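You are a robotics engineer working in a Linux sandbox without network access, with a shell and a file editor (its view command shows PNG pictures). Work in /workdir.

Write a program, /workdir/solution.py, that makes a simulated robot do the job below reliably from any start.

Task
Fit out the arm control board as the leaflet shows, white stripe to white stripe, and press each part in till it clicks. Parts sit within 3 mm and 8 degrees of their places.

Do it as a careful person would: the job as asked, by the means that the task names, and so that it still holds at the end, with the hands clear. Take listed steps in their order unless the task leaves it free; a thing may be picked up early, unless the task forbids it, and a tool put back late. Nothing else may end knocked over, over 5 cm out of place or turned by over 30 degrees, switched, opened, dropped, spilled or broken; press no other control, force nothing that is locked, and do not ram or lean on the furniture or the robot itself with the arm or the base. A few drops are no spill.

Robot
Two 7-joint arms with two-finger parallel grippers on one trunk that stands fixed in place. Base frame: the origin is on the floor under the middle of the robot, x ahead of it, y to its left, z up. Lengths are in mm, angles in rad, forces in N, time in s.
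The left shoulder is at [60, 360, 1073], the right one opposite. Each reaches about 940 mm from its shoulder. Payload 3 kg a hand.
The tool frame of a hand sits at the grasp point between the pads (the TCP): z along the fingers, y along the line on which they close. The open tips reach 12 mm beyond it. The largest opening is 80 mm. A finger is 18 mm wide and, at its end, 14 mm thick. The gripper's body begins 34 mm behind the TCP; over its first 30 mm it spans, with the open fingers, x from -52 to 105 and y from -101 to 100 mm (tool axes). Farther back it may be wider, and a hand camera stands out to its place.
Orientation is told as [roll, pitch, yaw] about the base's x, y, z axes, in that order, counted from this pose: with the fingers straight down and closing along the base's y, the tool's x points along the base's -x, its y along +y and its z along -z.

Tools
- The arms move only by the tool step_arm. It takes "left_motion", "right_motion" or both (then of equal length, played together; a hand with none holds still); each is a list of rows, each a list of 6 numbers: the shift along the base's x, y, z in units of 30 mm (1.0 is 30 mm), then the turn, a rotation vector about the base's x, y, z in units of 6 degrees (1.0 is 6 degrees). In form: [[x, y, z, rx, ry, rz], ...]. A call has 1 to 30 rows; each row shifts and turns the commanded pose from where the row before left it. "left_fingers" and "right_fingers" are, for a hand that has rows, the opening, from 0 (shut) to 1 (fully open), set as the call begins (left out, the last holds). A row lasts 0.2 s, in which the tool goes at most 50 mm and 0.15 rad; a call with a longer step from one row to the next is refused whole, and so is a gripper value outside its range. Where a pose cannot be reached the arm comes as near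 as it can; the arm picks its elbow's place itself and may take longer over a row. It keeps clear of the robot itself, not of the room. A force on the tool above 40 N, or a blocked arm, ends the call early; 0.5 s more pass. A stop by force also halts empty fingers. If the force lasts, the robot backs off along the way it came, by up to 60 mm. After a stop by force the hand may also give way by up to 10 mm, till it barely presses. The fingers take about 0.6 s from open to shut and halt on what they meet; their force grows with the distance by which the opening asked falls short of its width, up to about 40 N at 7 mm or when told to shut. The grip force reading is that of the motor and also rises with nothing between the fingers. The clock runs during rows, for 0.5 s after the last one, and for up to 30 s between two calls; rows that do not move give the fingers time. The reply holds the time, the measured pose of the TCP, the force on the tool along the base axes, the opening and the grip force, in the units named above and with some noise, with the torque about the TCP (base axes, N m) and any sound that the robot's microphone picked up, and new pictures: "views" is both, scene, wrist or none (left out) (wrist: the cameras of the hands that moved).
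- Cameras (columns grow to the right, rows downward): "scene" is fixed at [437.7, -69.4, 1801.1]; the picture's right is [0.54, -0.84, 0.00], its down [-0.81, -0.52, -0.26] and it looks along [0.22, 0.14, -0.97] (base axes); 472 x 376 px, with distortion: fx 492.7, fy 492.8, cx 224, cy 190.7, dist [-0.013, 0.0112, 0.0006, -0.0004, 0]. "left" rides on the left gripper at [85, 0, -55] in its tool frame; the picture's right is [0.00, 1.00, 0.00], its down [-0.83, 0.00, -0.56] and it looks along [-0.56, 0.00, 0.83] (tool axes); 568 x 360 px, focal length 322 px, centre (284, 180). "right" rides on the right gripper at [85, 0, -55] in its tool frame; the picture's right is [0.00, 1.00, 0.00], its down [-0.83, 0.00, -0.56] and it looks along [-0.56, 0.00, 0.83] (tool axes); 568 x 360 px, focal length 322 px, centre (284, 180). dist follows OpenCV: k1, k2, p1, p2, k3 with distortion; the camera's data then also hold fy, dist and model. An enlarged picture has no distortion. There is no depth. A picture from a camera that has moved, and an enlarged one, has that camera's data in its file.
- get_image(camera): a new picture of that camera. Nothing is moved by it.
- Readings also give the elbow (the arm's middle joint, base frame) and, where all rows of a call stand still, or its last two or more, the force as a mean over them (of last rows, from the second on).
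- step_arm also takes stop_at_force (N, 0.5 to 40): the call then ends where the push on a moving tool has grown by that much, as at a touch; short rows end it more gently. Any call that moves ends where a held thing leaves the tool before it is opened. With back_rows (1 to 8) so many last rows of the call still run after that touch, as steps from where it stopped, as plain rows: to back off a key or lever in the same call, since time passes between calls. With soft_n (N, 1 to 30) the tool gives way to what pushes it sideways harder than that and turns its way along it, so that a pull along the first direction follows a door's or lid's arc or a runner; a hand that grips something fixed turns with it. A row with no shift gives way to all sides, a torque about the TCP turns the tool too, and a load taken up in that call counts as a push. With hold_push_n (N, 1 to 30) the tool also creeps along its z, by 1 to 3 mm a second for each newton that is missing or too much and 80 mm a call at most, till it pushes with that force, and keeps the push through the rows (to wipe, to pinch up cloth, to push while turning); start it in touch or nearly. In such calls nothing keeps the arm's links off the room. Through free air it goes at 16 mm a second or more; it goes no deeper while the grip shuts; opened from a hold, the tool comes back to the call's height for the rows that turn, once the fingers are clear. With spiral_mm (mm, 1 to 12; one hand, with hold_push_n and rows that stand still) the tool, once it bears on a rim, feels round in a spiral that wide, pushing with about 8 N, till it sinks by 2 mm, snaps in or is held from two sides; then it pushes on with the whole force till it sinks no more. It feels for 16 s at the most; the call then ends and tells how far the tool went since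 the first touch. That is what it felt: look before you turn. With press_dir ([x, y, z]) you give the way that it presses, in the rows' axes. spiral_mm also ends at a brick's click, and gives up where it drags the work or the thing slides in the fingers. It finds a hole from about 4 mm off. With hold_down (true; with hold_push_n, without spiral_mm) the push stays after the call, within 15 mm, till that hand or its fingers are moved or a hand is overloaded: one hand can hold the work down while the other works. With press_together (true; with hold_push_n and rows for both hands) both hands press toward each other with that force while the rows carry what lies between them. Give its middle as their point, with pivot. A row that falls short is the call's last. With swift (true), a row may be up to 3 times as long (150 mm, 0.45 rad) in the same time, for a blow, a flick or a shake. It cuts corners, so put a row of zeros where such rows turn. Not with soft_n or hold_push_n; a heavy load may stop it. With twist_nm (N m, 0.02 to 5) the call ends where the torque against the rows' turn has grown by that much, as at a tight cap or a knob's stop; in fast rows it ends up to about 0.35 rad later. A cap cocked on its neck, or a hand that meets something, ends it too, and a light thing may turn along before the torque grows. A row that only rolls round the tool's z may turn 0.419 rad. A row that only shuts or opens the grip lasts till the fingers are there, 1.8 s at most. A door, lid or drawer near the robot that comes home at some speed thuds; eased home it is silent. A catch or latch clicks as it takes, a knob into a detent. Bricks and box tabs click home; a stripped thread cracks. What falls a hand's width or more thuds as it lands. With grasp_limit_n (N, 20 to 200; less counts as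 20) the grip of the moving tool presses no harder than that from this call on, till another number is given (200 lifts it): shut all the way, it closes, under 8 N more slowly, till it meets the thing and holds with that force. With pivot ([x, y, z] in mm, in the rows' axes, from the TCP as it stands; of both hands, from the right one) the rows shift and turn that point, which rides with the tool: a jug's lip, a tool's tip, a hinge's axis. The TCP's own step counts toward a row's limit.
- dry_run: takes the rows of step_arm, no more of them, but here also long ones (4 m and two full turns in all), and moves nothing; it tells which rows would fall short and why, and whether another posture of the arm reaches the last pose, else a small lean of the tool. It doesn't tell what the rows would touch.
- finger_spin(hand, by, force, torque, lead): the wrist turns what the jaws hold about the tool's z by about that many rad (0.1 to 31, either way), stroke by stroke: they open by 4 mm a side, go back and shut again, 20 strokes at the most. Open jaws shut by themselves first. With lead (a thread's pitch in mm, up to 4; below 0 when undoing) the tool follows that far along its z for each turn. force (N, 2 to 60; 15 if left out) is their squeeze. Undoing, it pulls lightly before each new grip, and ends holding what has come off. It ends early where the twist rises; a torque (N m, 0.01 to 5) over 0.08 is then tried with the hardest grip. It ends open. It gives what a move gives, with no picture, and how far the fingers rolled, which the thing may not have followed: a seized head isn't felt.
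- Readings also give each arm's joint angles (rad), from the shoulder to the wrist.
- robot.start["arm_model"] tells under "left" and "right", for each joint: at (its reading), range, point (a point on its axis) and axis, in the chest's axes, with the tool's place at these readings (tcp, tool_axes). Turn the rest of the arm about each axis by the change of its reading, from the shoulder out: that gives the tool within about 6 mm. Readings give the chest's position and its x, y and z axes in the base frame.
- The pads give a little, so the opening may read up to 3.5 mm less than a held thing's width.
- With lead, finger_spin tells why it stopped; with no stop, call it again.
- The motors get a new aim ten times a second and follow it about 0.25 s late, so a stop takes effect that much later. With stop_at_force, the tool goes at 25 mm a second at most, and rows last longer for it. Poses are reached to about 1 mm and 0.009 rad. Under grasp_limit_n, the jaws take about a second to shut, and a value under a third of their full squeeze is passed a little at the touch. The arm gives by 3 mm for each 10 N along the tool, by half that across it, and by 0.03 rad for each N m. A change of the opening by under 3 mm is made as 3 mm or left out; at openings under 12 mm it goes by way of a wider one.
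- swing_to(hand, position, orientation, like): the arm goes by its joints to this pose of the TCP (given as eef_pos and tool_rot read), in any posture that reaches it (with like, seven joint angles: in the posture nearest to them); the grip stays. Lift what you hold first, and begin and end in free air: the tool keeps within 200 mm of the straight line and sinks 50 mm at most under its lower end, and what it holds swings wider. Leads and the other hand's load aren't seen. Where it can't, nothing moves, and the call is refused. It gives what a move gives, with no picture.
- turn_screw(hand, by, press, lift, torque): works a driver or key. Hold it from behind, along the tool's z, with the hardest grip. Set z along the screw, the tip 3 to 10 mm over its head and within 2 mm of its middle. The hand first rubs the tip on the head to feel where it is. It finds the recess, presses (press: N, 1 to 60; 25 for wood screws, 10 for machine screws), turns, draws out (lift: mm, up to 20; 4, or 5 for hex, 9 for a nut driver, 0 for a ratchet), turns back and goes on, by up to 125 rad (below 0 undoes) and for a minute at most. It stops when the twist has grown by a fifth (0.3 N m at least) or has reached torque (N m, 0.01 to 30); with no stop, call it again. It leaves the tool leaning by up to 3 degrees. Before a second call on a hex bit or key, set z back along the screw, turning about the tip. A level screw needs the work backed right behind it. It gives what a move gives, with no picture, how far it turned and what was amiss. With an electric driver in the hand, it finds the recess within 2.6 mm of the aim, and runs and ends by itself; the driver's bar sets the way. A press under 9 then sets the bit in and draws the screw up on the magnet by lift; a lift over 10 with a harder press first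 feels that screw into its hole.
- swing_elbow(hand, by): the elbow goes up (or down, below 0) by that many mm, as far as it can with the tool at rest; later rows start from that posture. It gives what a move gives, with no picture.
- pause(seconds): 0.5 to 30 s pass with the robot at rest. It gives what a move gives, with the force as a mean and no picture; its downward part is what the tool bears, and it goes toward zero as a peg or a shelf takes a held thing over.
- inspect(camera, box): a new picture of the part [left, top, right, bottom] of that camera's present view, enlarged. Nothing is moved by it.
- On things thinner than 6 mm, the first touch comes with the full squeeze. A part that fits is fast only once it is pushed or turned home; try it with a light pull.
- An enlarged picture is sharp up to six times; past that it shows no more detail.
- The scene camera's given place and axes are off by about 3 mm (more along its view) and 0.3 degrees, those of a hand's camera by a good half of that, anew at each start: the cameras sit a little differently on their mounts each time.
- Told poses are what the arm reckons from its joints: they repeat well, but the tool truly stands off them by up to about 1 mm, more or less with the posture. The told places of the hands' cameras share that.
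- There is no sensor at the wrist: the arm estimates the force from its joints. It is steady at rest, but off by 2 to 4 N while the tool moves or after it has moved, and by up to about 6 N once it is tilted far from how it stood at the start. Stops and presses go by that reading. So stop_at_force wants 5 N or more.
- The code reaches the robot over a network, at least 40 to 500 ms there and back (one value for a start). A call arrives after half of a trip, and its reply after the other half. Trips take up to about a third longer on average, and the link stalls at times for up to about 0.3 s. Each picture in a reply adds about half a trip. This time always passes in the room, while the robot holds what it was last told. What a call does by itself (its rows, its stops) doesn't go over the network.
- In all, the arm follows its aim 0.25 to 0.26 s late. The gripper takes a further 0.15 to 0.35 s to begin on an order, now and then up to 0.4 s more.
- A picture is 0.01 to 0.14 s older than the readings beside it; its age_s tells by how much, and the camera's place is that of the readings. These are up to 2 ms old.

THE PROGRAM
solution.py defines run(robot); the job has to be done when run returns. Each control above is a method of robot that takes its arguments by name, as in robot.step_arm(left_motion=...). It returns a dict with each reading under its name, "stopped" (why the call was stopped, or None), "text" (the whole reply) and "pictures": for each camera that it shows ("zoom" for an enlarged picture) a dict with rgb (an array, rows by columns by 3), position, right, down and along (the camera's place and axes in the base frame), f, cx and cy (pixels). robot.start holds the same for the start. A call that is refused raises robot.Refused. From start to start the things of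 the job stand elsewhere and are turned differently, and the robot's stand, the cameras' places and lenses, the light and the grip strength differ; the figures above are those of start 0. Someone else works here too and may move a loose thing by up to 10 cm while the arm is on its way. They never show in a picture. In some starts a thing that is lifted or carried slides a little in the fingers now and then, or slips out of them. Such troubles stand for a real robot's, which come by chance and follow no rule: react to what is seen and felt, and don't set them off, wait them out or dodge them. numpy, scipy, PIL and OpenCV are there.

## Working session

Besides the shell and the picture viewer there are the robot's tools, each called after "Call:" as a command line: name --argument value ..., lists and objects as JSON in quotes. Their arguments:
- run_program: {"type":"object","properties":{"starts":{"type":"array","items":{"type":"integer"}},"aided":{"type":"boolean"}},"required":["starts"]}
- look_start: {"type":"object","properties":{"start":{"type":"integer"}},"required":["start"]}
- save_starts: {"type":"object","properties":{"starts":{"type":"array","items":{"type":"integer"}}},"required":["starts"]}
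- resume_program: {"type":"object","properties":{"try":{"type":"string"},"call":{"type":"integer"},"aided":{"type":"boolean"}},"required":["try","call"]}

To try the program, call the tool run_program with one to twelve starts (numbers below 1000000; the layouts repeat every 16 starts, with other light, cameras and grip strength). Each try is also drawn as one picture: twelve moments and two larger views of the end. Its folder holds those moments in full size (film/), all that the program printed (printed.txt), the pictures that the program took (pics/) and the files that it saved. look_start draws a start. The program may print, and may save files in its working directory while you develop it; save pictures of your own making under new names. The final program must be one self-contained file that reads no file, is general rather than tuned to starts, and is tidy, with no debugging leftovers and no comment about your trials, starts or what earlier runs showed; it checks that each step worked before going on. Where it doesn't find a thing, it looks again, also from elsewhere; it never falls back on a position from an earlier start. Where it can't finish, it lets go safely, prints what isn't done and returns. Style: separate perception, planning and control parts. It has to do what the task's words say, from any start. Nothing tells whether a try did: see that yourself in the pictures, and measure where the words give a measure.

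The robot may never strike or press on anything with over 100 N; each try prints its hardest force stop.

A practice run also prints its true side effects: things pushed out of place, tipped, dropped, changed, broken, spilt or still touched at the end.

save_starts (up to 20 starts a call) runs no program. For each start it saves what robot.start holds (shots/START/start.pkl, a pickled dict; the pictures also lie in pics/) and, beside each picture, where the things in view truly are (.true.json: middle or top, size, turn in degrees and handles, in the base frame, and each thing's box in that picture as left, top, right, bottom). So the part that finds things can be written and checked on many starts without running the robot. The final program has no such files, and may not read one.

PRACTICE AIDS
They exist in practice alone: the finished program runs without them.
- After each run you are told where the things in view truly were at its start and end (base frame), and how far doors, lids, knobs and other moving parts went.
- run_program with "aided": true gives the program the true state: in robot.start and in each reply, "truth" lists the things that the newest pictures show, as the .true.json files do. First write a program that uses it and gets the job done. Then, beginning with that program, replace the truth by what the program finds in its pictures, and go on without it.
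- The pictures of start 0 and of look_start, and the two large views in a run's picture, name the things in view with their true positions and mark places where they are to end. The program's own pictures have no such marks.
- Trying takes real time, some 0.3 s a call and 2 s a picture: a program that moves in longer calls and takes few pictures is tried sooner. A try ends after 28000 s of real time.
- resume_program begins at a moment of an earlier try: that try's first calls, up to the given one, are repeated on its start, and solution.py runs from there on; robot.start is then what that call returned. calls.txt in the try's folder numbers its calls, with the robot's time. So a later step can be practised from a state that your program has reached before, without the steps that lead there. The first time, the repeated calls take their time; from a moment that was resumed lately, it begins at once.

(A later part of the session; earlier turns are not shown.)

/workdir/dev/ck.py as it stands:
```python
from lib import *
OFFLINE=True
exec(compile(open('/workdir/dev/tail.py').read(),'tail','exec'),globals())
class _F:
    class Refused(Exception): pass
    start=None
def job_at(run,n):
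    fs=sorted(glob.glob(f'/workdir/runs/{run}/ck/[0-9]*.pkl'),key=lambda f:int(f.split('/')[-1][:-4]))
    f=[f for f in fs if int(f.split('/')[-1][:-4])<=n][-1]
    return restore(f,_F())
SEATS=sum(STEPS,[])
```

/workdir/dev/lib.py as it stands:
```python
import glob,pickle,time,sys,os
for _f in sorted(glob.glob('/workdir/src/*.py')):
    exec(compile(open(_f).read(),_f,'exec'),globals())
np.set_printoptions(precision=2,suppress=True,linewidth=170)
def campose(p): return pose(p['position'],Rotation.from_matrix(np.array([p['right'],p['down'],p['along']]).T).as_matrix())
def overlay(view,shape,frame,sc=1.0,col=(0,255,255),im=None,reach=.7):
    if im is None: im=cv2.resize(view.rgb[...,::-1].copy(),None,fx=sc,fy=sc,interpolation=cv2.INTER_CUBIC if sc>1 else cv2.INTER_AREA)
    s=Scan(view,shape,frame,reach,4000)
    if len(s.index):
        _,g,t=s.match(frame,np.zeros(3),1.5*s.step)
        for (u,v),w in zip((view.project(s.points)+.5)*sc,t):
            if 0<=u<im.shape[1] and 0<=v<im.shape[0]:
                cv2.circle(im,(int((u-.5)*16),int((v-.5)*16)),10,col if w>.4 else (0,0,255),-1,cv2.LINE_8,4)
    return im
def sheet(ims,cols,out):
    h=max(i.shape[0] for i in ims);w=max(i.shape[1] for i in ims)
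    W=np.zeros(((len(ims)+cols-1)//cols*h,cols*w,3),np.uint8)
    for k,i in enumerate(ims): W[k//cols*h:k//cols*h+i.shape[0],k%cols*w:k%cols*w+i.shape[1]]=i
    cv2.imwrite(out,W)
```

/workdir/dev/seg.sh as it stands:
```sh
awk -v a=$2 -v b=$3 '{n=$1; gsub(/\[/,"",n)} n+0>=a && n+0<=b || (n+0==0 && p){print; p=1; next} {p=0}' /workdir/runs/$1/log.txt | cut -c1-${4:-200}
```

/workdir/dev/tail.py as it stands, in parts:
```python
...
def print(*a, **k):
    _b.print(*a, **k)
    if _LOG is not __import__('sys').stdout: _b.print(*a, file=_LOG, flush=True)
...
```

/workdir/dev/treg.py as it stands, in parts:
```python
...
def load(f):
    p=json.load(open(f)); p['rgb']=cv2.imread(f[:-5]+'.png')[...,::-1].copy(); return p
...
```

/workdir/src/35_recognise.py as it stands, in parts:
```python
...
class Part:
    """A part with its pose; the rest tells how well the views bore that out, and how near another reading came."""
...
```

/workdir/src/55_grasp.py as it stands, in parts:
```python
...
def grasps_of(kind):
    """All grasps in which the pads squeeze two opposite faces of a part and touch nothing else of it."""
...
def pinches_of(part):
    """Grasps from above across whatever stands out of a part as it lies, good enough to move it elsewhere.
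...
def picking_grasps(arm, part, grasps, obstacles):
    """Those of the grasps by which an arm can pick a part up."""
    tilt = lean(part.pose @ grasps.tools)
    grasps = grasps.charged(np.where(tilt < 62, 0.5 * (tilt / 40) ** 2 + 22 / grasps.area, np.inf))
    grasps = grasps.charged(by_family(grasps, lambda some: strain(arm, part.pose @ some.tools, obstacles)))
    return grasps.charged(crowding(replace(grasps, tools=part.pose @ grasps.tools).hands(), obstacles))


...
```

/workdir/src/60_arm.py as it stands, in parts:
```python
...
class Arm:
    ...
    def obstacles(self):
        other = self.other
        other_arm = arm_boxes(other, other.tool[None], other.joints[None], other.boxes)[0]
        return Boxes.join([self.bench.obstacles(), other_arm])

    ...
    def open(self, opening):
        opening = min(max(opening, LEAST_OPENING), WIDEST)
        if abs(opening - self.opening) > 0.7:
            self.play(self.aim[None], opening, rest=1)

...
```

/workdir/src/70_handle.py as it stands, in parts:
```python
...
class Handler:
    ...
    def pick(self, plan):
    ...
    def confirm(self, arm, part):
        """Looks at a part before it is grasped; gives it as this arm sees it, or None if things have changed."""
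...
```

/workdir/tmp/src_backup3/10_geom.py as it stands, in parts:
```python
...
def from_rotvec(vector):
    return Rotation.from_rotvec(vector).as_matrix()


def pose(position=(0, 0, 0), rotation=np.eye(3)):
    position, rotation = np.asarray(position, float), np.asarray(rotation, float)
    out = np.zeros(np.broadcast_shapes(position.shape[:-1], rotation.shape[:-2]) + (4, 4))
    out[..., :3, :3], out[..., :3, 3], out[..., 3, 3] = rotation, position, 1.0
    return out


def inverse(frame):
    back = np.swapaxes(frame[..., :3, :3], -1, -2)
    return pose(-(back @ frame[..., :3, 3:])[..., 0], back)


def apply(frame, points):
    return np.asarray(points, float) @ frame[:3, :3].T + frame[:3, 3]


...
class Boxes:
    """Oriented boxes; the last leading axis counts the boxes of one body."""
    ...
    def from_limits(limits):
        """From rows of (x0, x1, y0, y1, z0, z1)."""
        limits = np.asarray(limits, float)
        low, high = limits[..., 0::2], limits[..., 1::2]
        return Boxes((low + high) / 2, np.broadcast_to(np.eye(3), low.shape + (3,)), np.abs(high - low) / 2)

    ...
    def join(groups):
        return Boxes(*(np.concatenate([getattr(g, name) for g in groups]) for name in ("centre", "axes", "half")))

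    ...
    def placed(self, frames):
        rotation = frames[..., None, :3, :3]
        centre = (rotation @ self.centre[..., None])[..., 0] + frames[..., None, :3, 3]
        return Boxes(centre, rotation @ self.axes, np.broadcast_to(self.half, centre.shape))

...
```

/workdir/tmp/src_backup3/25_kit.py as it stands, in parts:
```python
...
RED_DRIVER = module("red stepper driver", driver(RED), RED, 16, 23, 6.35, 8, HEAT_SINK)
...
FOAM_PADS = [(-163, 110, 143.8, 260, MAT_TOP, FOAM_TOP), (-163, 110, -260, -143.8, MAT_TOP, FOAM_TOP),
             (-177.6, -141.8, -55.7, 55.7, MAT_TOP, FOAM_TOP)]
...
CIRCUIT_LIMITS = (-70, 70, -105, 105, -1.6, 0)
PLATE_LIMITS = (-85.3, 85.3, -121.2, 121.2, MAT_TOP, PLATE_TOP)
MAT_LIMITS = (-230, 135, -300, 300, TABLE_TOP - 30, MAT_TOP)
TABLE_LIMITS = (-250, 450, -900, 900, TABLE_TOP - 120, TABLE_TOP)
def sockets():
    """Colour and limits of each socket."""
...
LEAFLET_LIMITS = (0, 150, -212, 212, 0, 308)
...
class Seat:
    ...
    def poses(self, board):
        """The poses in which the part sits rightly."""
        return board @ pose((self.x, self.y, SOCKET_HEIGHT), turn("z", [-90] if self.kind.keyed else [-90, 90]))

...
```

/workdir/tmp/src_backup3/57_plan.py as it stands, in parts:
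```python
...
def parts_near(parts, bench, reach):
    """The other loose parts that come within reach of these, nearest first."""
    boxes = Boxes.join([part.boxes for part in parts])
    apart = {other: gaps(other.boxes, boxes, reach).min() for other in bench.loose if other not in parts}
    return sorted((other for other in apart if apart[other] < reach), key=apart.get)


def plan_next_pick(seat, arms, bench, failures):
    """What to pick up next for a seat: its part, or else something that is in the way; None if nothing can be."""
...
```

```bash
cd /workdir; sh dev/seg.sh 029_start58 655 676 200; echo; sh dev/seg.sh 029_start58 476 492 220; echo;  sh dev/seg.sh 029_start56 736 752 220; echo; sh dev/seg.sh 029_start56 845 895 200;  echo; sh dev/seg.sh 029_start56 1034 1100 200
```

```text
[660 998s] examine 2 processor  [505.  163.2 808.9] sc 3026 sup 0.74 like 0.77 riv 0.00 moved [-0.1 -0.4  0.7] 0deg | true processo [-0.   0.2  0.9] tilt 1/0
[660 998s] hover off [ 0.1  0.1 28.4] 0.68
[665 1008s] examine 2 processor  [505.1 163.3 780.4] sc 1861 sup 0.64 like 0.75 riv 0.00 moved [ 0.2 -0.  -0.2] 0deg | true processo [0.1 0.3 0.4] tilt 0/0
[665 1008s] hover off [ 0.2  0.1 -0.1] 0.24
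[668 1017s]    push [ 0.7 -0.1  4.9] [-1.3  2.6 15.9] 11.7
[669 1020s]    push [ 0.4 -0.2  3.9] [-5.9  2.  26. ] 11.7
[670 1021s]    push [ 0.1 -0.2  3.5] [-7.5  3.1 36.8] 11.7
[671 1023s]   >> stopped in row 2 (left hand): the force on the tool passed its limit at 40 N (the readings are from after the stop) | heard: snap
[671 1023s] short left 3.92 0.36 [-0.4  0.6  0.7  2.4 -0.8  0.5 -2.2] [506.3 163.3 784.7]
[671 1023s]    eased [-0.  -0.1 -1.1] [-0.8  0.4  1.1]
[674 1026s] seated 1 processor  [504.5 163.2 771.2] sc 1222 sup 0.74 like 0.85 riv 0.00 moved [-0.3 -0.1 -0.3] 0deg | true processo [-0.5  0.2  1.2] tilt 0/0
[674 1029s] PICK left network module [321.9  61.  750.1] cost 3.23  area 22.51 lean 0.29

[476 700s] examine 2 purple ste [558.9 123.2 811. ] sc 2524 sup 0.66 like 0.73 riv 0.64 moved [-0.1 -0.3  0.5] 1deg | true stepper  [-0.1  0.2  1. ] tilt 1/0
[476 700s] hover off [ 0.2 -0.2 27.5] 0.74
[481 706s] examine 2 purple ste [558.8 123.2 783.6] sc 2455 sup 0.65 like 0.76 riv 0.00 moved [-0.2  0.2  0. ] 0deg | true stepper  [-0.2  0.2  0.6] tilt 0/0
[481 706s] hover off [-0.  -0.   0.1] 0.37
[482 708s]   dry left  row 3: the arm would meet the other arm; short by 22.0 mm and 0.087 rad; another posture of the arm reaches th
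[483 709s]   dry left  row 4: the arm would meet the other arm; short by 22.0 mm and 0.087 rad; another posture of the arm reaches th
[484 709s]   dry left  row 3: the arm would meet the other arm; short by 18.0 mm and 0.087 rad; another posture of the arm reaches th
[485 710s]   dry left  row 5: the arm would meet the robot's body; short by 30.0 mm and 0.122 rad; another posture of the arm reaches
[486 711s]   dry left  row 8: the arm would meet the robot's body; short by 29.0 mm and 0.122 rad; another posture of the arm reaches
[486 711s] no route left [405.7 103.7 860.5] [ 520.  700. 1010.] [-0.7 -1.2  1.9  2.6 -1.1  0.4  0.1]
[488 715s]   >> None | left hand out of reach, approached as far as the arm can: row 11 (row 11: the arm would meet the other arm; short by 10.0 mm and 0.0 rad)
[488 715s] short left 97.40 0.14 [-0.4 -1.   1.6  2.8 -1.1  0.6 -0.2] [376.7  95.1 962.6]
[489 715s] swing left [-0.4 -1.   1.6  2.8 -1.1  0.6 -0.2] [376.8  95.1 962.6]
[490 720s] swung [-0.8  0.1  0.1  2.1 -0.   0.9 -0.6] [ 519.6  700.7 1009.7]
[491 722s]    push [-0.   0.5  1.2] [-0.3  0.6  4.7] 11.7
[492 723s]    push [0.1 0.5 1. ] [-3.  -1.2 13.7] 11.7

[740 1158s] examine 2 network mo [501.5  17.7 779.8] sc 1031 sup 0.68 like 0.69 riv 0.00 moved [ 0.3 -0.2  0.1] 0deg | true network  [-0.5 -0.3 -0.2] tilt 0/0
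[740 1158s] hover off [ 0.6 -0.2  0.1] 0.29
[744 1163s]   dry left  row 4: the arm would meet the robot's body; short by 24.0 mm and 0.105 rad; another posture of the arm reaches
[745 1164s]   dry left  row 4: the arm would meet the robot's body; short by 17.0 mm and 0.07 rad; another posture of the arm reaches 
[746 1165s]   dry left  row 2: the arm would meet the other arm; short by 10.0 mm and 0.0 rad; another posture of the arm reaches the 
[747 1166s]   dry left  row 2: the arm would meet the other arm; short by 65.0 mm and 0.0 rad; another posture of the arm reaches the 
[748 1168s]   dry left  row 2: the arm would meet the other arm; short by 66.0 mm and 0.0 rad; another posture of the arm reaches the 
[748 1168s] no route left [393.8  16.  813.9] [ 520.  700. 1010.] [-0.5 -1.7  2.   2.5 -0.5  0.1 -0.6]
[750 1175s]   >> None | left hand out of reach, approached as far as the arm can: row 13 (row 13: the arm would meet the other arm; short by 5.0 mm and 0.0 rad)
[750 1175s] short left 122.00 0.24 [-0.3 -1.5  1.8  2.7 -0.6  0.1 -0.8] [363.6  15.  938. ]
[751 1176s] swing left [-0.3 -1.5  1.8  2.7 -0.6  0.1 -0.8] [363.6  15.1 938.5]
[752 1179s] swung [-0.7  0.1  0.1  2.1 -0.   0.9 -0.6] [ 519.8  699.9 1009.4]

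[845 1344s] seated 1 relay [501.3 -27.2 774.1] sc 1114 sup 0.69 like 0.56 riv 0.00 moved [ 0.3 -0.1  0.3] 1deg | true plug-in  [ 0.3 -0.2  0.1] tilt 1/1
[845 1354s] PICK left relay [643.3  14.8 750.4] cost 6.79  area 8.64 lean 0.60
[851 1361s] confirm 1 relay [643.2  14.5 750.3] sc 1754 sup 0.78 like 0.94 riv 0.00 moved [-0.1 -0.3 -0.2] 0deg | true plug-in  [-0.8  0.5  0.3] tilt 91/90
[854 1365s] approach left 0.54 [ 0.1 -0.7  0.8] [5.8 2.2 1.9 2.1 2.4]
[855 1365s] closed 0.00 width 19.00 [ 0.2 -0.7  0.8]
[863 1373s] inspect 2 relay [643.3  14.2 750.5] sc 3135 sup 0.76 like 0.86 riv 0.82  | true plug-in  [-0.7  0.2  0.5] tilt 90/90
relay at (-44, -52) on the board: the fingers did not close on the part
[863 1381s] PICK left relay [643.3  14.2 750.5] cost 6.27  area 8.64 lean 0.39
[867 1387s] confirm 1 relay [643.1  14.4 750.2] sc 1748 sup 0.77 like 0.94 riv 0.00 moved [-0.2  0.1 -0.2] 1deg | true plug-in  [-0.9  0.4  0.2] tilt 91/90
[870 1390s] approach left 0.48 [0.4 0.1 1.3] [4.6 2.1 1.9 2.1 2.4]
[871 1391s] closed 0.00 width 19.00 [0.5 0.  1.3]
[879 1399s] inspect 2 relay [643.2  14.2 750. ] sc 3108 sup 0.75 like 0.85 riv 0.83  | true plug-in  [-0.8  0.2  0. ] tilt 90/90
relay at (-44, -52) on the board: the fingers did not close on the part
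[879 1410s] PICK left relay [643.2  14.2 750. ] cost 1.92 aside area 30.00 lean 0.00
[883 1422s] confirm 1 relay [643.1  13.8 749.5] sc 1587 sup 0.72 like 0.89 riv 0.00 moved [-0.1 -0.5 -0.5] 1deg | true plug-in  [-0.9 -0.2 -0.5] tilt 90/90
[887 1426s] approach left 0.28 [0.2 0.2 0.5] [inf 0.5 1.  1.5 2. ]
[888 1427s] closed 21.40 width 22.79 [0.2 0.1 0.6]
[890 1432s] examine 1 relay [643.6  13.3 796.8] sc 382 sup 0.66 like 0.43 riv 0.00 moved [ 0.9 -0.7  1.1] 3deg | true plug-in  [-0.4 -0.7 -0.2] tilt 91/91
[890 1432s] PUT DOWN left

[1034 1665s] seated 1 10 A fuse [565.  -99.4 772.7] sc 617 sup 0.74 like 0.78 riv 0.00 moved [-0.  -0.3  0.4] 1deg | true blade fu [-0.  -1.4  0.7] tilt 1/0
[1034 1669s] PICK left 15 A fuse [464.6  71.8 752.5] cost 3.09 aside area 30.00 lean 18.00
[1040 1676s] confirm 1 15 A fuse [464.7  71.4 752.7] sc 1247 sup 0.76 like 0.97 riv 0.00 moved [ 0.1 -0.4  0.2] 1deg | true blade fu [-0.3 -0.6  0.7] tilt 90/90
[1043 1679s] approach left 0.70 [-0.1 -0.9  0.1] [0.1 0.6 1.  1.5 2. ]
[1044 1680s] closed 17.90 width 21.07 [ 0.  -0.9  0.2]
[1045 1681s]   >> stopped in row 5 (left hand): the held thing left the tool | 
[1045 1681s] short left 28.88 0.55 [0.3 0.5 0.2 2.2 0.1 0.7 0.5] [462.1  71.2 783.8]
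[1053 1686s] spot 0.64 [460.6  80.9 759.3]
[1059 1692s] inspect 2 15 A fuse [463.1  83.5 753.2] sc 2208 sup 0.74 like 0.95 riv 0.72  | true blade fu [-0.9 -0.5  1.2] tilt 90/90
[1059 1695s] PICK left 15 A fuse [463.1  83.5 753.2] cost 2.15 aside area 30.00 lean 0.00
[1063 1703s] confirm 1 15 A fuse [463.5  84.  752.8] sc 404 sup 0.66 like 0.45 riv 0.00 moved [ 0.4  0.5 -0.4] 1deg | true blade fu [-0.5 -0.   0.8] tilt 90/90
[1067 1707s] approach left 0.67 [-1. -1. -1.] [inf 0.7 1.2 1.7 2.2]
[1068 1708s] closed 17.90 width 19.80 [-1.  -1.3 -0.1]
[1069 1709s]   >> stopped in row 3 (left hand): the force on the tool passed its limit at 43 N (the readings are from after the stop) | 
[1069 1709s] short left 42.95 0.55 [-0.1  0.6  0.5  2.3 -0.8  0.4 -2.5] [461.1  85.3 767.1]
[1077 1715s] spot 0.59 [462.   85.  759.3]
[1083 1722s] inspect 2 15 A fuse [465.   87.5 753.4] sc 2029 sup 0.72 like 0.83 riv 0.23  | true blade fu [-1.   0.5  1.4] tilt 90/90
[1083 1725s] PICK left 15 A fuse [465.   87.5 753.4] cost 1.84 aside area 30.00 lean 0.00
[1087 1731s] confirm 1 15 A fuse [464.9  87.4 753.3] sc 1132 sup 0.74 like 0.96 riv 0.00 moved [-0.1 -0.1 -0.1] 2deg | true blade fu [-1.1  0.4  1.3] tilt 90/90
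[1093 1735s] approach left 1.01 [ 0.3 -0.5  0.5] [0.1 0.6 1.1 1.6 2.1]
[1094 1736s] closed 17.90 width 19.47 [ 0.4 -0.4  0.5]
[1095 1738s]   >> stopped in row 4 (left hand): the force on the tool changed by as much as was asked | 
[1095 1738s] short left 40.84 0.32 [-1.7 -0.6  2.4  2.3  1.   0.5 -0.6] [462.6  88.4 767.9]
[1096 1739s] examine 1 15 A fuse [464.9  86.4 758.7] sc 647 sup 0.63 like 0.81 riv 0.00 moved [-0.6 -1.3  0.1] 3deg | true blade fu [-0.1 -0.6 -0.3] tilt 92/92
[1097 1740s] PUT DOWN left
```

```bash
cd /workdir; cat > dev/slips.py <<'E'
import re,glob,sys
small=[]
for d in sorted(sum((glob.glob('/workdir/runs/'+p+'*') for p in sys.argv[1:]),[])):
    try: L=open(d+'/log.txt').read().splitlines()
    except: continue
    cur=None; out=[]
    for i,l in enumerate(L):
        m=re.search(r'\[(\d+) .*PICK (\w+) (.*?) \[.*cost (\S+) (aside)? *area (\S+) lean (\S+)',l)
        if m:
            cur=dict(kind=m[3][:7],area=float(m[6]),phase='lift',res='ok',run=d[-2:],n=int(m[1]))
            if cur['area']<16: small.append(cur)
        if not cur: continue
        if 'examine' in l and cur['phase']=='lift': cur['phase']='carry'
        m=re.search(r'takes \d+ \[.*?\] \[(.*?)\]',l)
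        if m and m[1]: cur['t']=float(m[1])
        if 'take left' in l: cur['area2']=cur.get('t'); cur['phase']='taken'
        if 'left the tool' in l: cur['res']='slip'; out.append(f"{cur['n']}:{cur['kind']} {cur['phase']} a={cur.get('area2') or cur['area']:.0f}")
        if 'fingers did not close' in l: cur['res']='miss'
    if out: print(d.split('/')[-1],out)
import collections
C=collections.defaultdict(list)
for c in small: C[c['kind'],round(c['area'])].append(c['res'][0])
for k in sorted(C): print(k,''.join(C[k]))
E
python dev/slips.py 018 020 022 024 029
```

```text
018_start18 ['107:motor p carry a=35', '287:motor p taken a=68']
018_start20 ['266:motor p carry a=34']
018_start23 ['449:purple  taken a=46']
020_start27 ['657:10 A fu carry a=21']
020_start34 ['150:motor p taken a=68']
020_start39 ['102:motor p taken a=40', '508:purple  carry a=11']
024_start41 ['986:15 A fu carry a=30']
024_start42 ['732:relay taken a=75']
024_start51 ['815:10 A fu lift a=30']
024_start54 ['220:motor p carry a=34', '971:arming  carry a=30']
029_start52 ['843:10 A fu taken a=54']
029_start56 ['1034:15 A fu lift a=30']
029_start59 ['715:relay carry a=34', '944:15 A fu taken a=40']
029_start60 ['502:red ste carry a=16', '1111:arming  lift a=37']
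029_start62 ['772:relay lift a=43']
('10 A fu', 11) o
('10 A fu', 12) o
('15 A fu', 11) oo
('arming ', 16) o
('motor p', 7) o
('motor p', 8) o
('motor p', 15) ooomooo
('motor p', 16) oooooo
('network', 7) oo
('network', 9) o
('network', 10) o
('purple ', 8) oo
('purple ', 9) ooo
('purple ', 10) oooooo
('purple ', 11) oso
('purple ', 12) ooo
('purple ', 13) oooooo
('purple ', 14) osoooooooo
('purple ', 15) ooooooo
('red ste', 9) o
('red ste', 10) oo
('red ste', 11) ooo
('red ste', 14) oo
('red ste', 15) oo
('relay', 9) mmmm
('relay', 12) mo
('relay', 13) oooo
('relay', 16) oooooo
```

```bash
cd /workdir/dev; cat > tpin.py <<'E'
from ck import *
for run,n in (('029_start62',576),('024_start48',518)):
    j=job_at(run,n); b=j.bench
    part=next(p for p in b.loose if p.kind is RED_DRIVER)
    print(inverse(b.board)@part.pose, apply(inverse(b.board),part.middle)); print([ (p.kind.name,apply(inverse(b.board),p.middle)) for p in parts_near([part],b,60)])
    for name,g in (('face',grasps_of(part.kind)),('pinch',pinches_of(part))):
        for arm in j.arms:
            P=picking_grasps(arm,part,g,b.obstacles([part]))
            print(name,arm.side,len(P),P.cost[:3],P.width[:3],P.area[:3], (P.cost<10).sum())
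    print(plan_next_pick(SEATS[6],j.arms,b,[]).cost)
E
OPENBLAS_NUM_THREADS=1 python tpin.py; ls ../runs/029_start62/dbg | grep -E "^05[78]"; python - <<'E'
import cv2,numpy as np,glob
a=cv2.imread(glob.glob('/workdir/runs/029_start62/dbg/05[78]*confirm.jpg')[0]);b=cv2.imread(glob.glob('/workdir/runs/024_start48/dbg/052*confirm.jpg')[0])
cv2.imwrite('/workdir/tmp/a.png',np.hstack([a,b]))
E
```

```text
[0 0s] restored /workdir/runs/029_start62/ck/576.pkl
[[ -0.   -1.   -0.2 122.7]
 [ -0.1   0.2  -1.  169.4]
 [  1.   -0.   -0.1 -10.6]
 [  0.    0.    0.    1. ]] [121.5 164.6 -11.2]
[]
face left 0 [] [] [] 0
face right 0 [] [] [] 0
pinch left 202 [12.1 12.2 12.2] [24.6 26.1 24.6] [30. 30. 30.] 0
pinch right 198 [12.1 12.2 12.2] [24.6 26.1 24.6] [30. 30. 30.] 0
12.123007686678578
[0 6s] restored /workdir/runs/024_start48/ck/518.pkl
[[ -0.    1.   -0.  103. ]
 [  0.1   0.    1.  108.6]
 [  1.    0.   -0.1 -11. ]
 [  0.    0.    0.    1. ]] [103.  113.5 -11.6]
[]
face left 0 [] [] [] 0
face right 0 [] [] [] 0
pinch left 415 [12.1 12.2 12.2] [23.5 23.5 23.5] [30. 30. 30.] 0
pinch right 0 [] [] [] 0
12.138381607682199
0576_seated.jpg
0580_confirm.jpg
0585_examine.jpg
```

View /workdir/tmp/a.png

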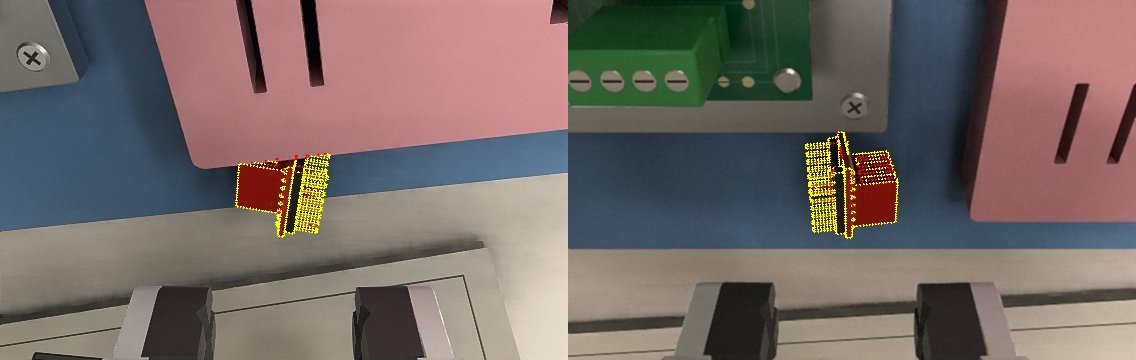

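```bash
cd /workdir; python - <<'E'
import cv2,numpy as np,glob
d='/workdir/runs/029_start56/dbg/'
ims=[cv2.imread(d+n) for n in ('1040_confirm.jpg','1059_inspect.jpg','1063_confirm.jpg','1087_confirm.jpg','1096_examine.jpg')]
cv2.imwrite('/workdir/tmp/a.png',np.vstack([np.hstack(ims[:2]),np.hstack(ims[2:])]))
E
sh dev/seg.sh 029_start56 1097 1110 200
```

```text
[1097 1740s] PUT DOWN left
[1103 1748s] clings 1 15 A fuse [548.  182.5 806.8] sc -700 sup 0.08 like 0.03 riv -817.33 moved [-1.6 -5.4  1.7] 29deg | true blade fu [-3.  -5.5 48.8] tilt 96/90
[1109 1757s] inspect 2 15 A fuse [550.9 187.3 758.5] sc 2207 sup 0.71 like 0.73 riv 0.28  | true blade fu [-0.1 -0.7  0.5] tilt 90/90
[1109 1759s] PICK left 15 A fuse [550.9 187.3 758.5] cost 2.78  area 21.36 lean 0.60
```

View /workdir/tmp/a.png

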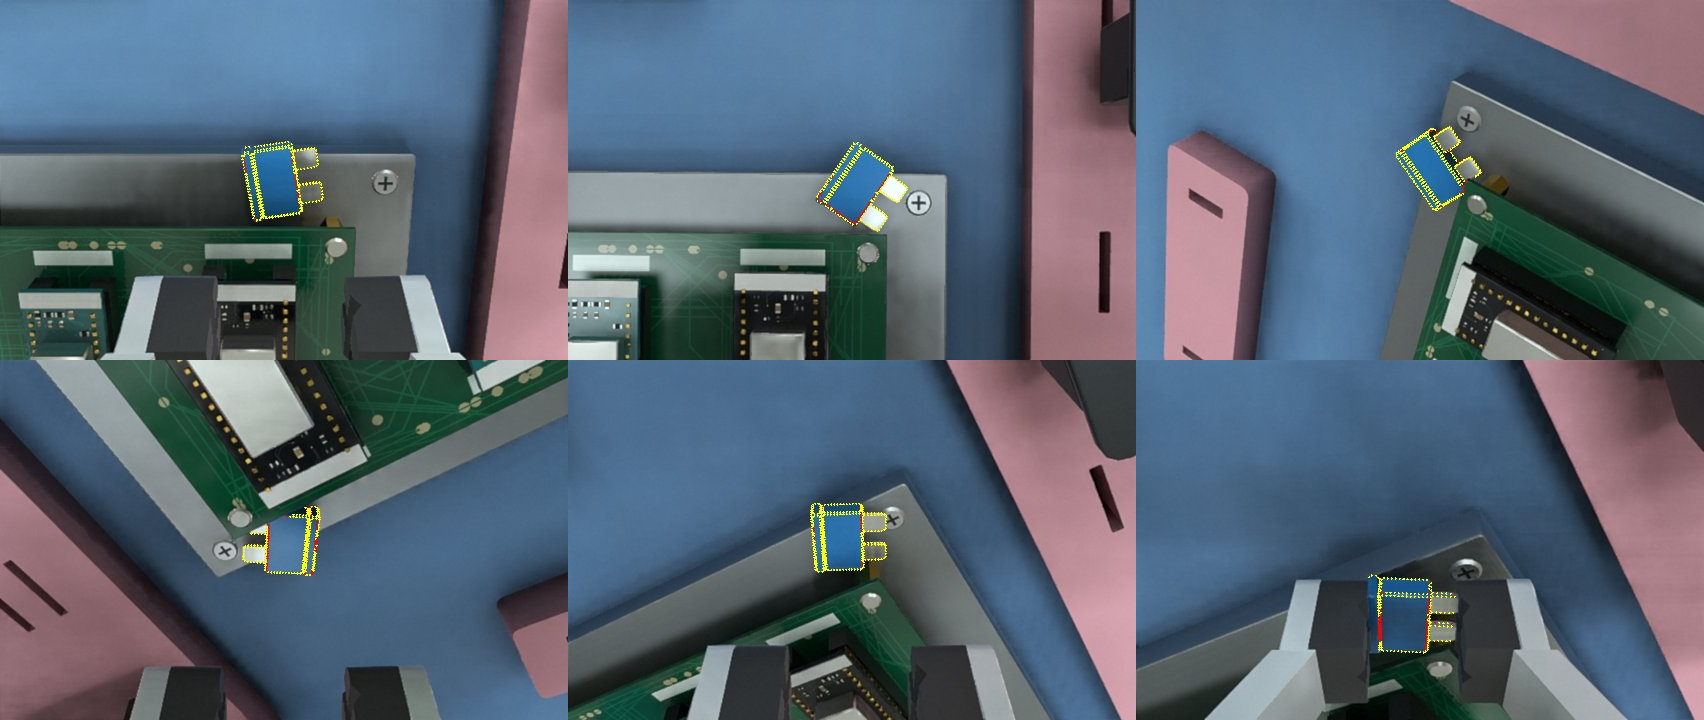

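```bash
cd /workdir; cat > dev/landings.py <<'E'
import re,glob,sys,numpy as np
for d in sorted(sum((glob.glob('/workdir/runs/'+p+'*') for p in sys.argv[1:]),[])):
    L=open(d+'/log.txt').read().splitlines()
    B=[re.search(r'\] board \[(.*?)\]',l) for l in L]; B=[b for b in B if b]
    if not B: continue
    b=np.array(B[-1][1].split(),float)
    for i,l in enumerate(L):
        if 'left the tool' in l:
            m=re.search(r'\[([^\[]*)\]$',L[i+1]); at=np.array(m[1].split(),float)-b if m else None
            for x in L[i+1:]:
                m=re.search(r'PICK \w+ (.*?) \[(.*?)\] cost (\S+) (aside)?',x)
                if m: print(d[-11:],'slip at',at.round(),'->',m[1][:10],(np.array(m[2].split(),float)-b).round(),m[3],m[4] or ''); break
E
python dev/landings.py 018 020 022 024 029; python -c "import mujoco" ; python -c "import pybullet"
```

```text
Traceback (most recent call last):
  File "/workdir/dev/landings.py", line 12, in <module>
    if m: print(d[-11:],'slip at',at.round(),'->',m[1][:10],(np.array(m[2].split(),float)-b).round(),m[3],m[4] or ''); break
                                  ^^^^^^^^
AttributeError: 'NoneType' object has no attribute 'round'
Traceback (most recent call last):
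  File "<string>", line 1, in <module>
    import pybullet
ModuleNotFoundError: No module named 'pybullet'
```

```bash
cd /workdir; sed -i 's/if m else None/if m else np.zeros(3)/' dev/landings.py; python dev/landings.py 018 020 022 024 029; python -c "import mujoco; print(mujoco.__version__)"
```

```text
018_start18 slip at [0. 0. 0.] -> motor plug [-213.   42.  -15.] 2.86 
018_start18 slip at [0. 0. 0.] -> motor plug [134. -10. -16.] 2.72 aside
018_start20 slip at [0. 0. 0.] -> motor plug [-116.   57.   -9.] 2.33 
018_start23 slip at [0. 0. 0.] -> purple ste [-94.  19.  -8.] 3.75 
020_start27 slip at [-96. -12. 134.] -> fan [-143.  100.   -0.] 0.16 aside
020_start34 slip at [54. 37. 43.] -> motor plug [37. 40.  5.] 0.74 aside
020_start39 slip at [48. 78. 63.] -> motor plug [155.  89.  -8.] 2.76 
020_start39 slip at [-60.  24.  87.] -> purple ste [-119.    1.  -10.] 3.51 
024_start41 slip at [-118.  206.   40.] -> 15 A fuse [-109.  204.   -3.] 2.79 
024_start42 slip at [-44. -11.  64.] -> relay [-13.  -7.   8.] 0.34 aside
024_start51 slip at [ -22. -121.   -1.] -> 10 A fuse [ -13. -133.  -18.] 2.22 aside
024_start54 slip at [-56. 221.  56.] -> motor plug [-130.   94.  -14.] 3.27 
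024_start54 slip at [-115. -201.   17.] -> arming plu [-115. -202.   -1.] 2.13 
029_start52 slip at [-24. -56.  83.] -> 10 A fuse [-16.  -3.   3.] 1.85 aside
029_start56 slip at [-83.  86.  22.] -> 15 A fuse [-82.  99.  -9.] 2.15 aside
029_start59 slip at [-94. -63.  92.] -> relay [-136. -105.  -11.] 2.08 
029_start59 slip at [-70. -15.  98.] -> 15 A fuse [-118.   29.  -18.] 3.19 
029_start60 slip at [-131.   56.   60.] -> red steppe [-114.  125.  -12.] 2.99 aside
029_start60 slip at [-104. -199.   37.] -> arming plu [-102. -204.   -1.] 2.51 
029_start62 slip at [-172.   88.   33.] -> relay [-171.   96.  -12.] 2.35 
3.10.0
```

```bash
cd /workdir/dev; cat > drops.py <<'E'
"""Resting poses of parts dropped over my own box model of the bench; then whether the planner finds a pick."""
from ck import *
import mujoco,io,contextlib
from multiprocessing import Pool
def geoms(B,extra=''):
    return ''.join('<geom type="box" pos="%f %f %f" quat="%f %f %f %f" size="%f %f %f" %s/>'%(*(c/1000),*np.roll(Rotation.from_matrix(a*[1,1,np.linalg.det(a)]).as_quat(),1),*(h/1000),extra) for c,a,h in zip(B.centre,B.axes,B.half))
def scene(i,run):
    with contextlib.redirect_stdout(io.StringIO()): j=job_at(run,250)
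    b=j.bench; b.loose=[]; b.fitted=[Part(s.kind,s.poses(b.board)[0]) for s in SEATS[:i]]
    for a in j.arms: a.held=None
    return j
def drop(j,i,rng):
    b=j.bench; s=SEATS[i]; t=rng.uniform()**.6
    st=apply(b.board,(rng.choice([-110,-30]),0,110)); st[1]*=.3
    at=st+(apply(b.board,(s.x,s.y,45))-st)*t
    R=Rotation.random(random_state=rng.integers(1e9)) if t<.6 else Rotation.from_matrix(s.poses(b.board)[0][:3,:3])*Rotation.from_rotvec(rng.normal(0,.25,3))
    lim=[TABLE_LIMITS,MAT_LIMITS,PLATE_LIMITS,CIRCUIT_LIMITS,*FOAM_PADS,*(l for _,l in sockets())]
    fixed=Boxes.join([Boxes.from_limits(lim).placed(b.board),Boxes.from_limits([LEAFLET_LIMITS]).placed(b.leaflet)]+[p.boxes for p in b.fitted])
    xml=f'<mujoco><option timestep="0.0004" cone="elliptic"/><default><geom solref="0.002 0.5" friction="0.6"/></default><worldbody>{geoms(fixed)}<body pos="%f %f %f" quat="%f %f %f %f"><freejoint/>{geoms(s.kind.boxes)}</body></worldbody></mujoco>'%(*(at/1000),*np.roll(R.as_quat(),1))
    m=mujoco.MjModel.from_xml_string(xml); d=mujoco.MjData(m); d.qvel[:2]=rng.normal(0,.06,2); d.qvel[3:]=rng.normal(0,3,3)
    mujoco.mj_step(m,d,4000)
    return pose(d.qpos[:3]*1000,Rotation.from_quat(np.roll(d.qpos[3:],-1)).as_matrix())
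RUNS=['029_start%d'%n for n in (50,52,55,56,57,58,59,60,62)]
def one(seed):
    rng=np.random.default_rng(seed); i=int(rng.choice([0,1,2,3,4,5,6,7,8,9,10,11,12,12,13,13,14,15,15])); run=RUNS[seed%9]
    j=scene(i,run); P=drop(j,i,rng); part=Part(SEATS[i].kind,P); j.bench.loose=[part]
    plan=plan_next_pick(SEATS[i],j.arms,j.bench,[])
    return seed,run,i,P,apply(inverse(j.bench.board),part.middle),plan and plan.cost,plan and plan.aside
if __name__=='__main__':
    R=[]
    with Pool(2) as P:
        for r in P.imap_unordered(one,range(int(sys.argv[1]))): R.append(r); pickle.dump(R,open('../tmp/drops.pkl','wb'))
E
OPENBLAS_NUM_THREADS=1 timeout 560 python drops.py 240 2>&1 | tail -5; python - <<'E'
import pickle,numpy as np
R=pickle.load(open('/workdir/tmp/drops.pkl','rb')); print(len(R))
for i in range(16): print(i,len([r for r in R if r[2]==i]),[(r[0],r[4].round().tolist(),r[5] and round(r[5],1)) for r in R if r[2]==i and (r[5] is None or r[5]>6)])
E
```

```text
[0 212s] restored /workdir/runs/029_start52/ck/235.pkl
[0 213s] restored /workdir/runs/029_start55/ck/238.pkl
[0 214s] restored /workdir/runs/029_start56/ck/249.pkl
[0 215s] restored /workdir/runs/029_start57/ck/249.pkl
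[0 216s] restored /workdir/runs/029_start58/ck/248.pkl
240
0 12 []
1 12 []
2 12 []
3 10 []
4 5 []
5 15 []
6 9 [(172, [-9.0, 21.0, 8.0], np.float64(12.0))]
7 11 []
8 17 []
9 14 []
10 16 []
11 9 []
12 29 [(70, [-32.0, -35.0, 9.0], np.float64(7.0))]
13 27 [(134, [-52.0, -33.0, 3.0], np.float64(6.5))]
14 16 []
15 26 [(15, [36.0, -48.0, 10.0], None)]
```

```bash
cd /workdir; ls; wc -l src/*; ls runs | tail -5; cat dev/build.py
```

```text
data
dev
pics
runs
shots
solution.py
src
start0
tab.py
tmp
    19 src/00_head.py
   186 src/10_geom.py
    88 src/20_solid.py
   196 src/25_kit.py
    46 src/27_hand.py
   249 src/30_see.py
   296 src/35_recognise.py
    37 src/37_find.py
    57 src/40_bench.py
   113 src/50_route.py
   278 src/55_grasp.py
   176 src/57_plan.py
   210 src/60_arm.py
   141 src/65_scout.py
   245 src/70_handle.py
   109 src/80_job.py
  2446 total
029_start57
029_start58
029_start59
029_start60
029_start62
import sys,glob
src=''.join(open(f).read() for f in sorted(glob.glob('/workdir/src/*.py')))
if sys.argv[1]=='final':
    src=''.join(l for l in src.splitlines(True) if '#DBG' not in l)
else:
    resume=next((a for a in sys.argv[2:] if a.endswith('.pkl')),None)
    src+=open('/workdir/dev/tail.py').read()+f'\nRESUME={resume and "/workdir/"+resume!r}\n'+''.join(open('/workdir/dev/'+a).read() for a in sys.argv[2:] if a.endswith('.py'))
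compile(src,'solution.py','exec'); open('/workdir/solution.py','w').write(src); print(len(src.splitlines()),'lines')
```

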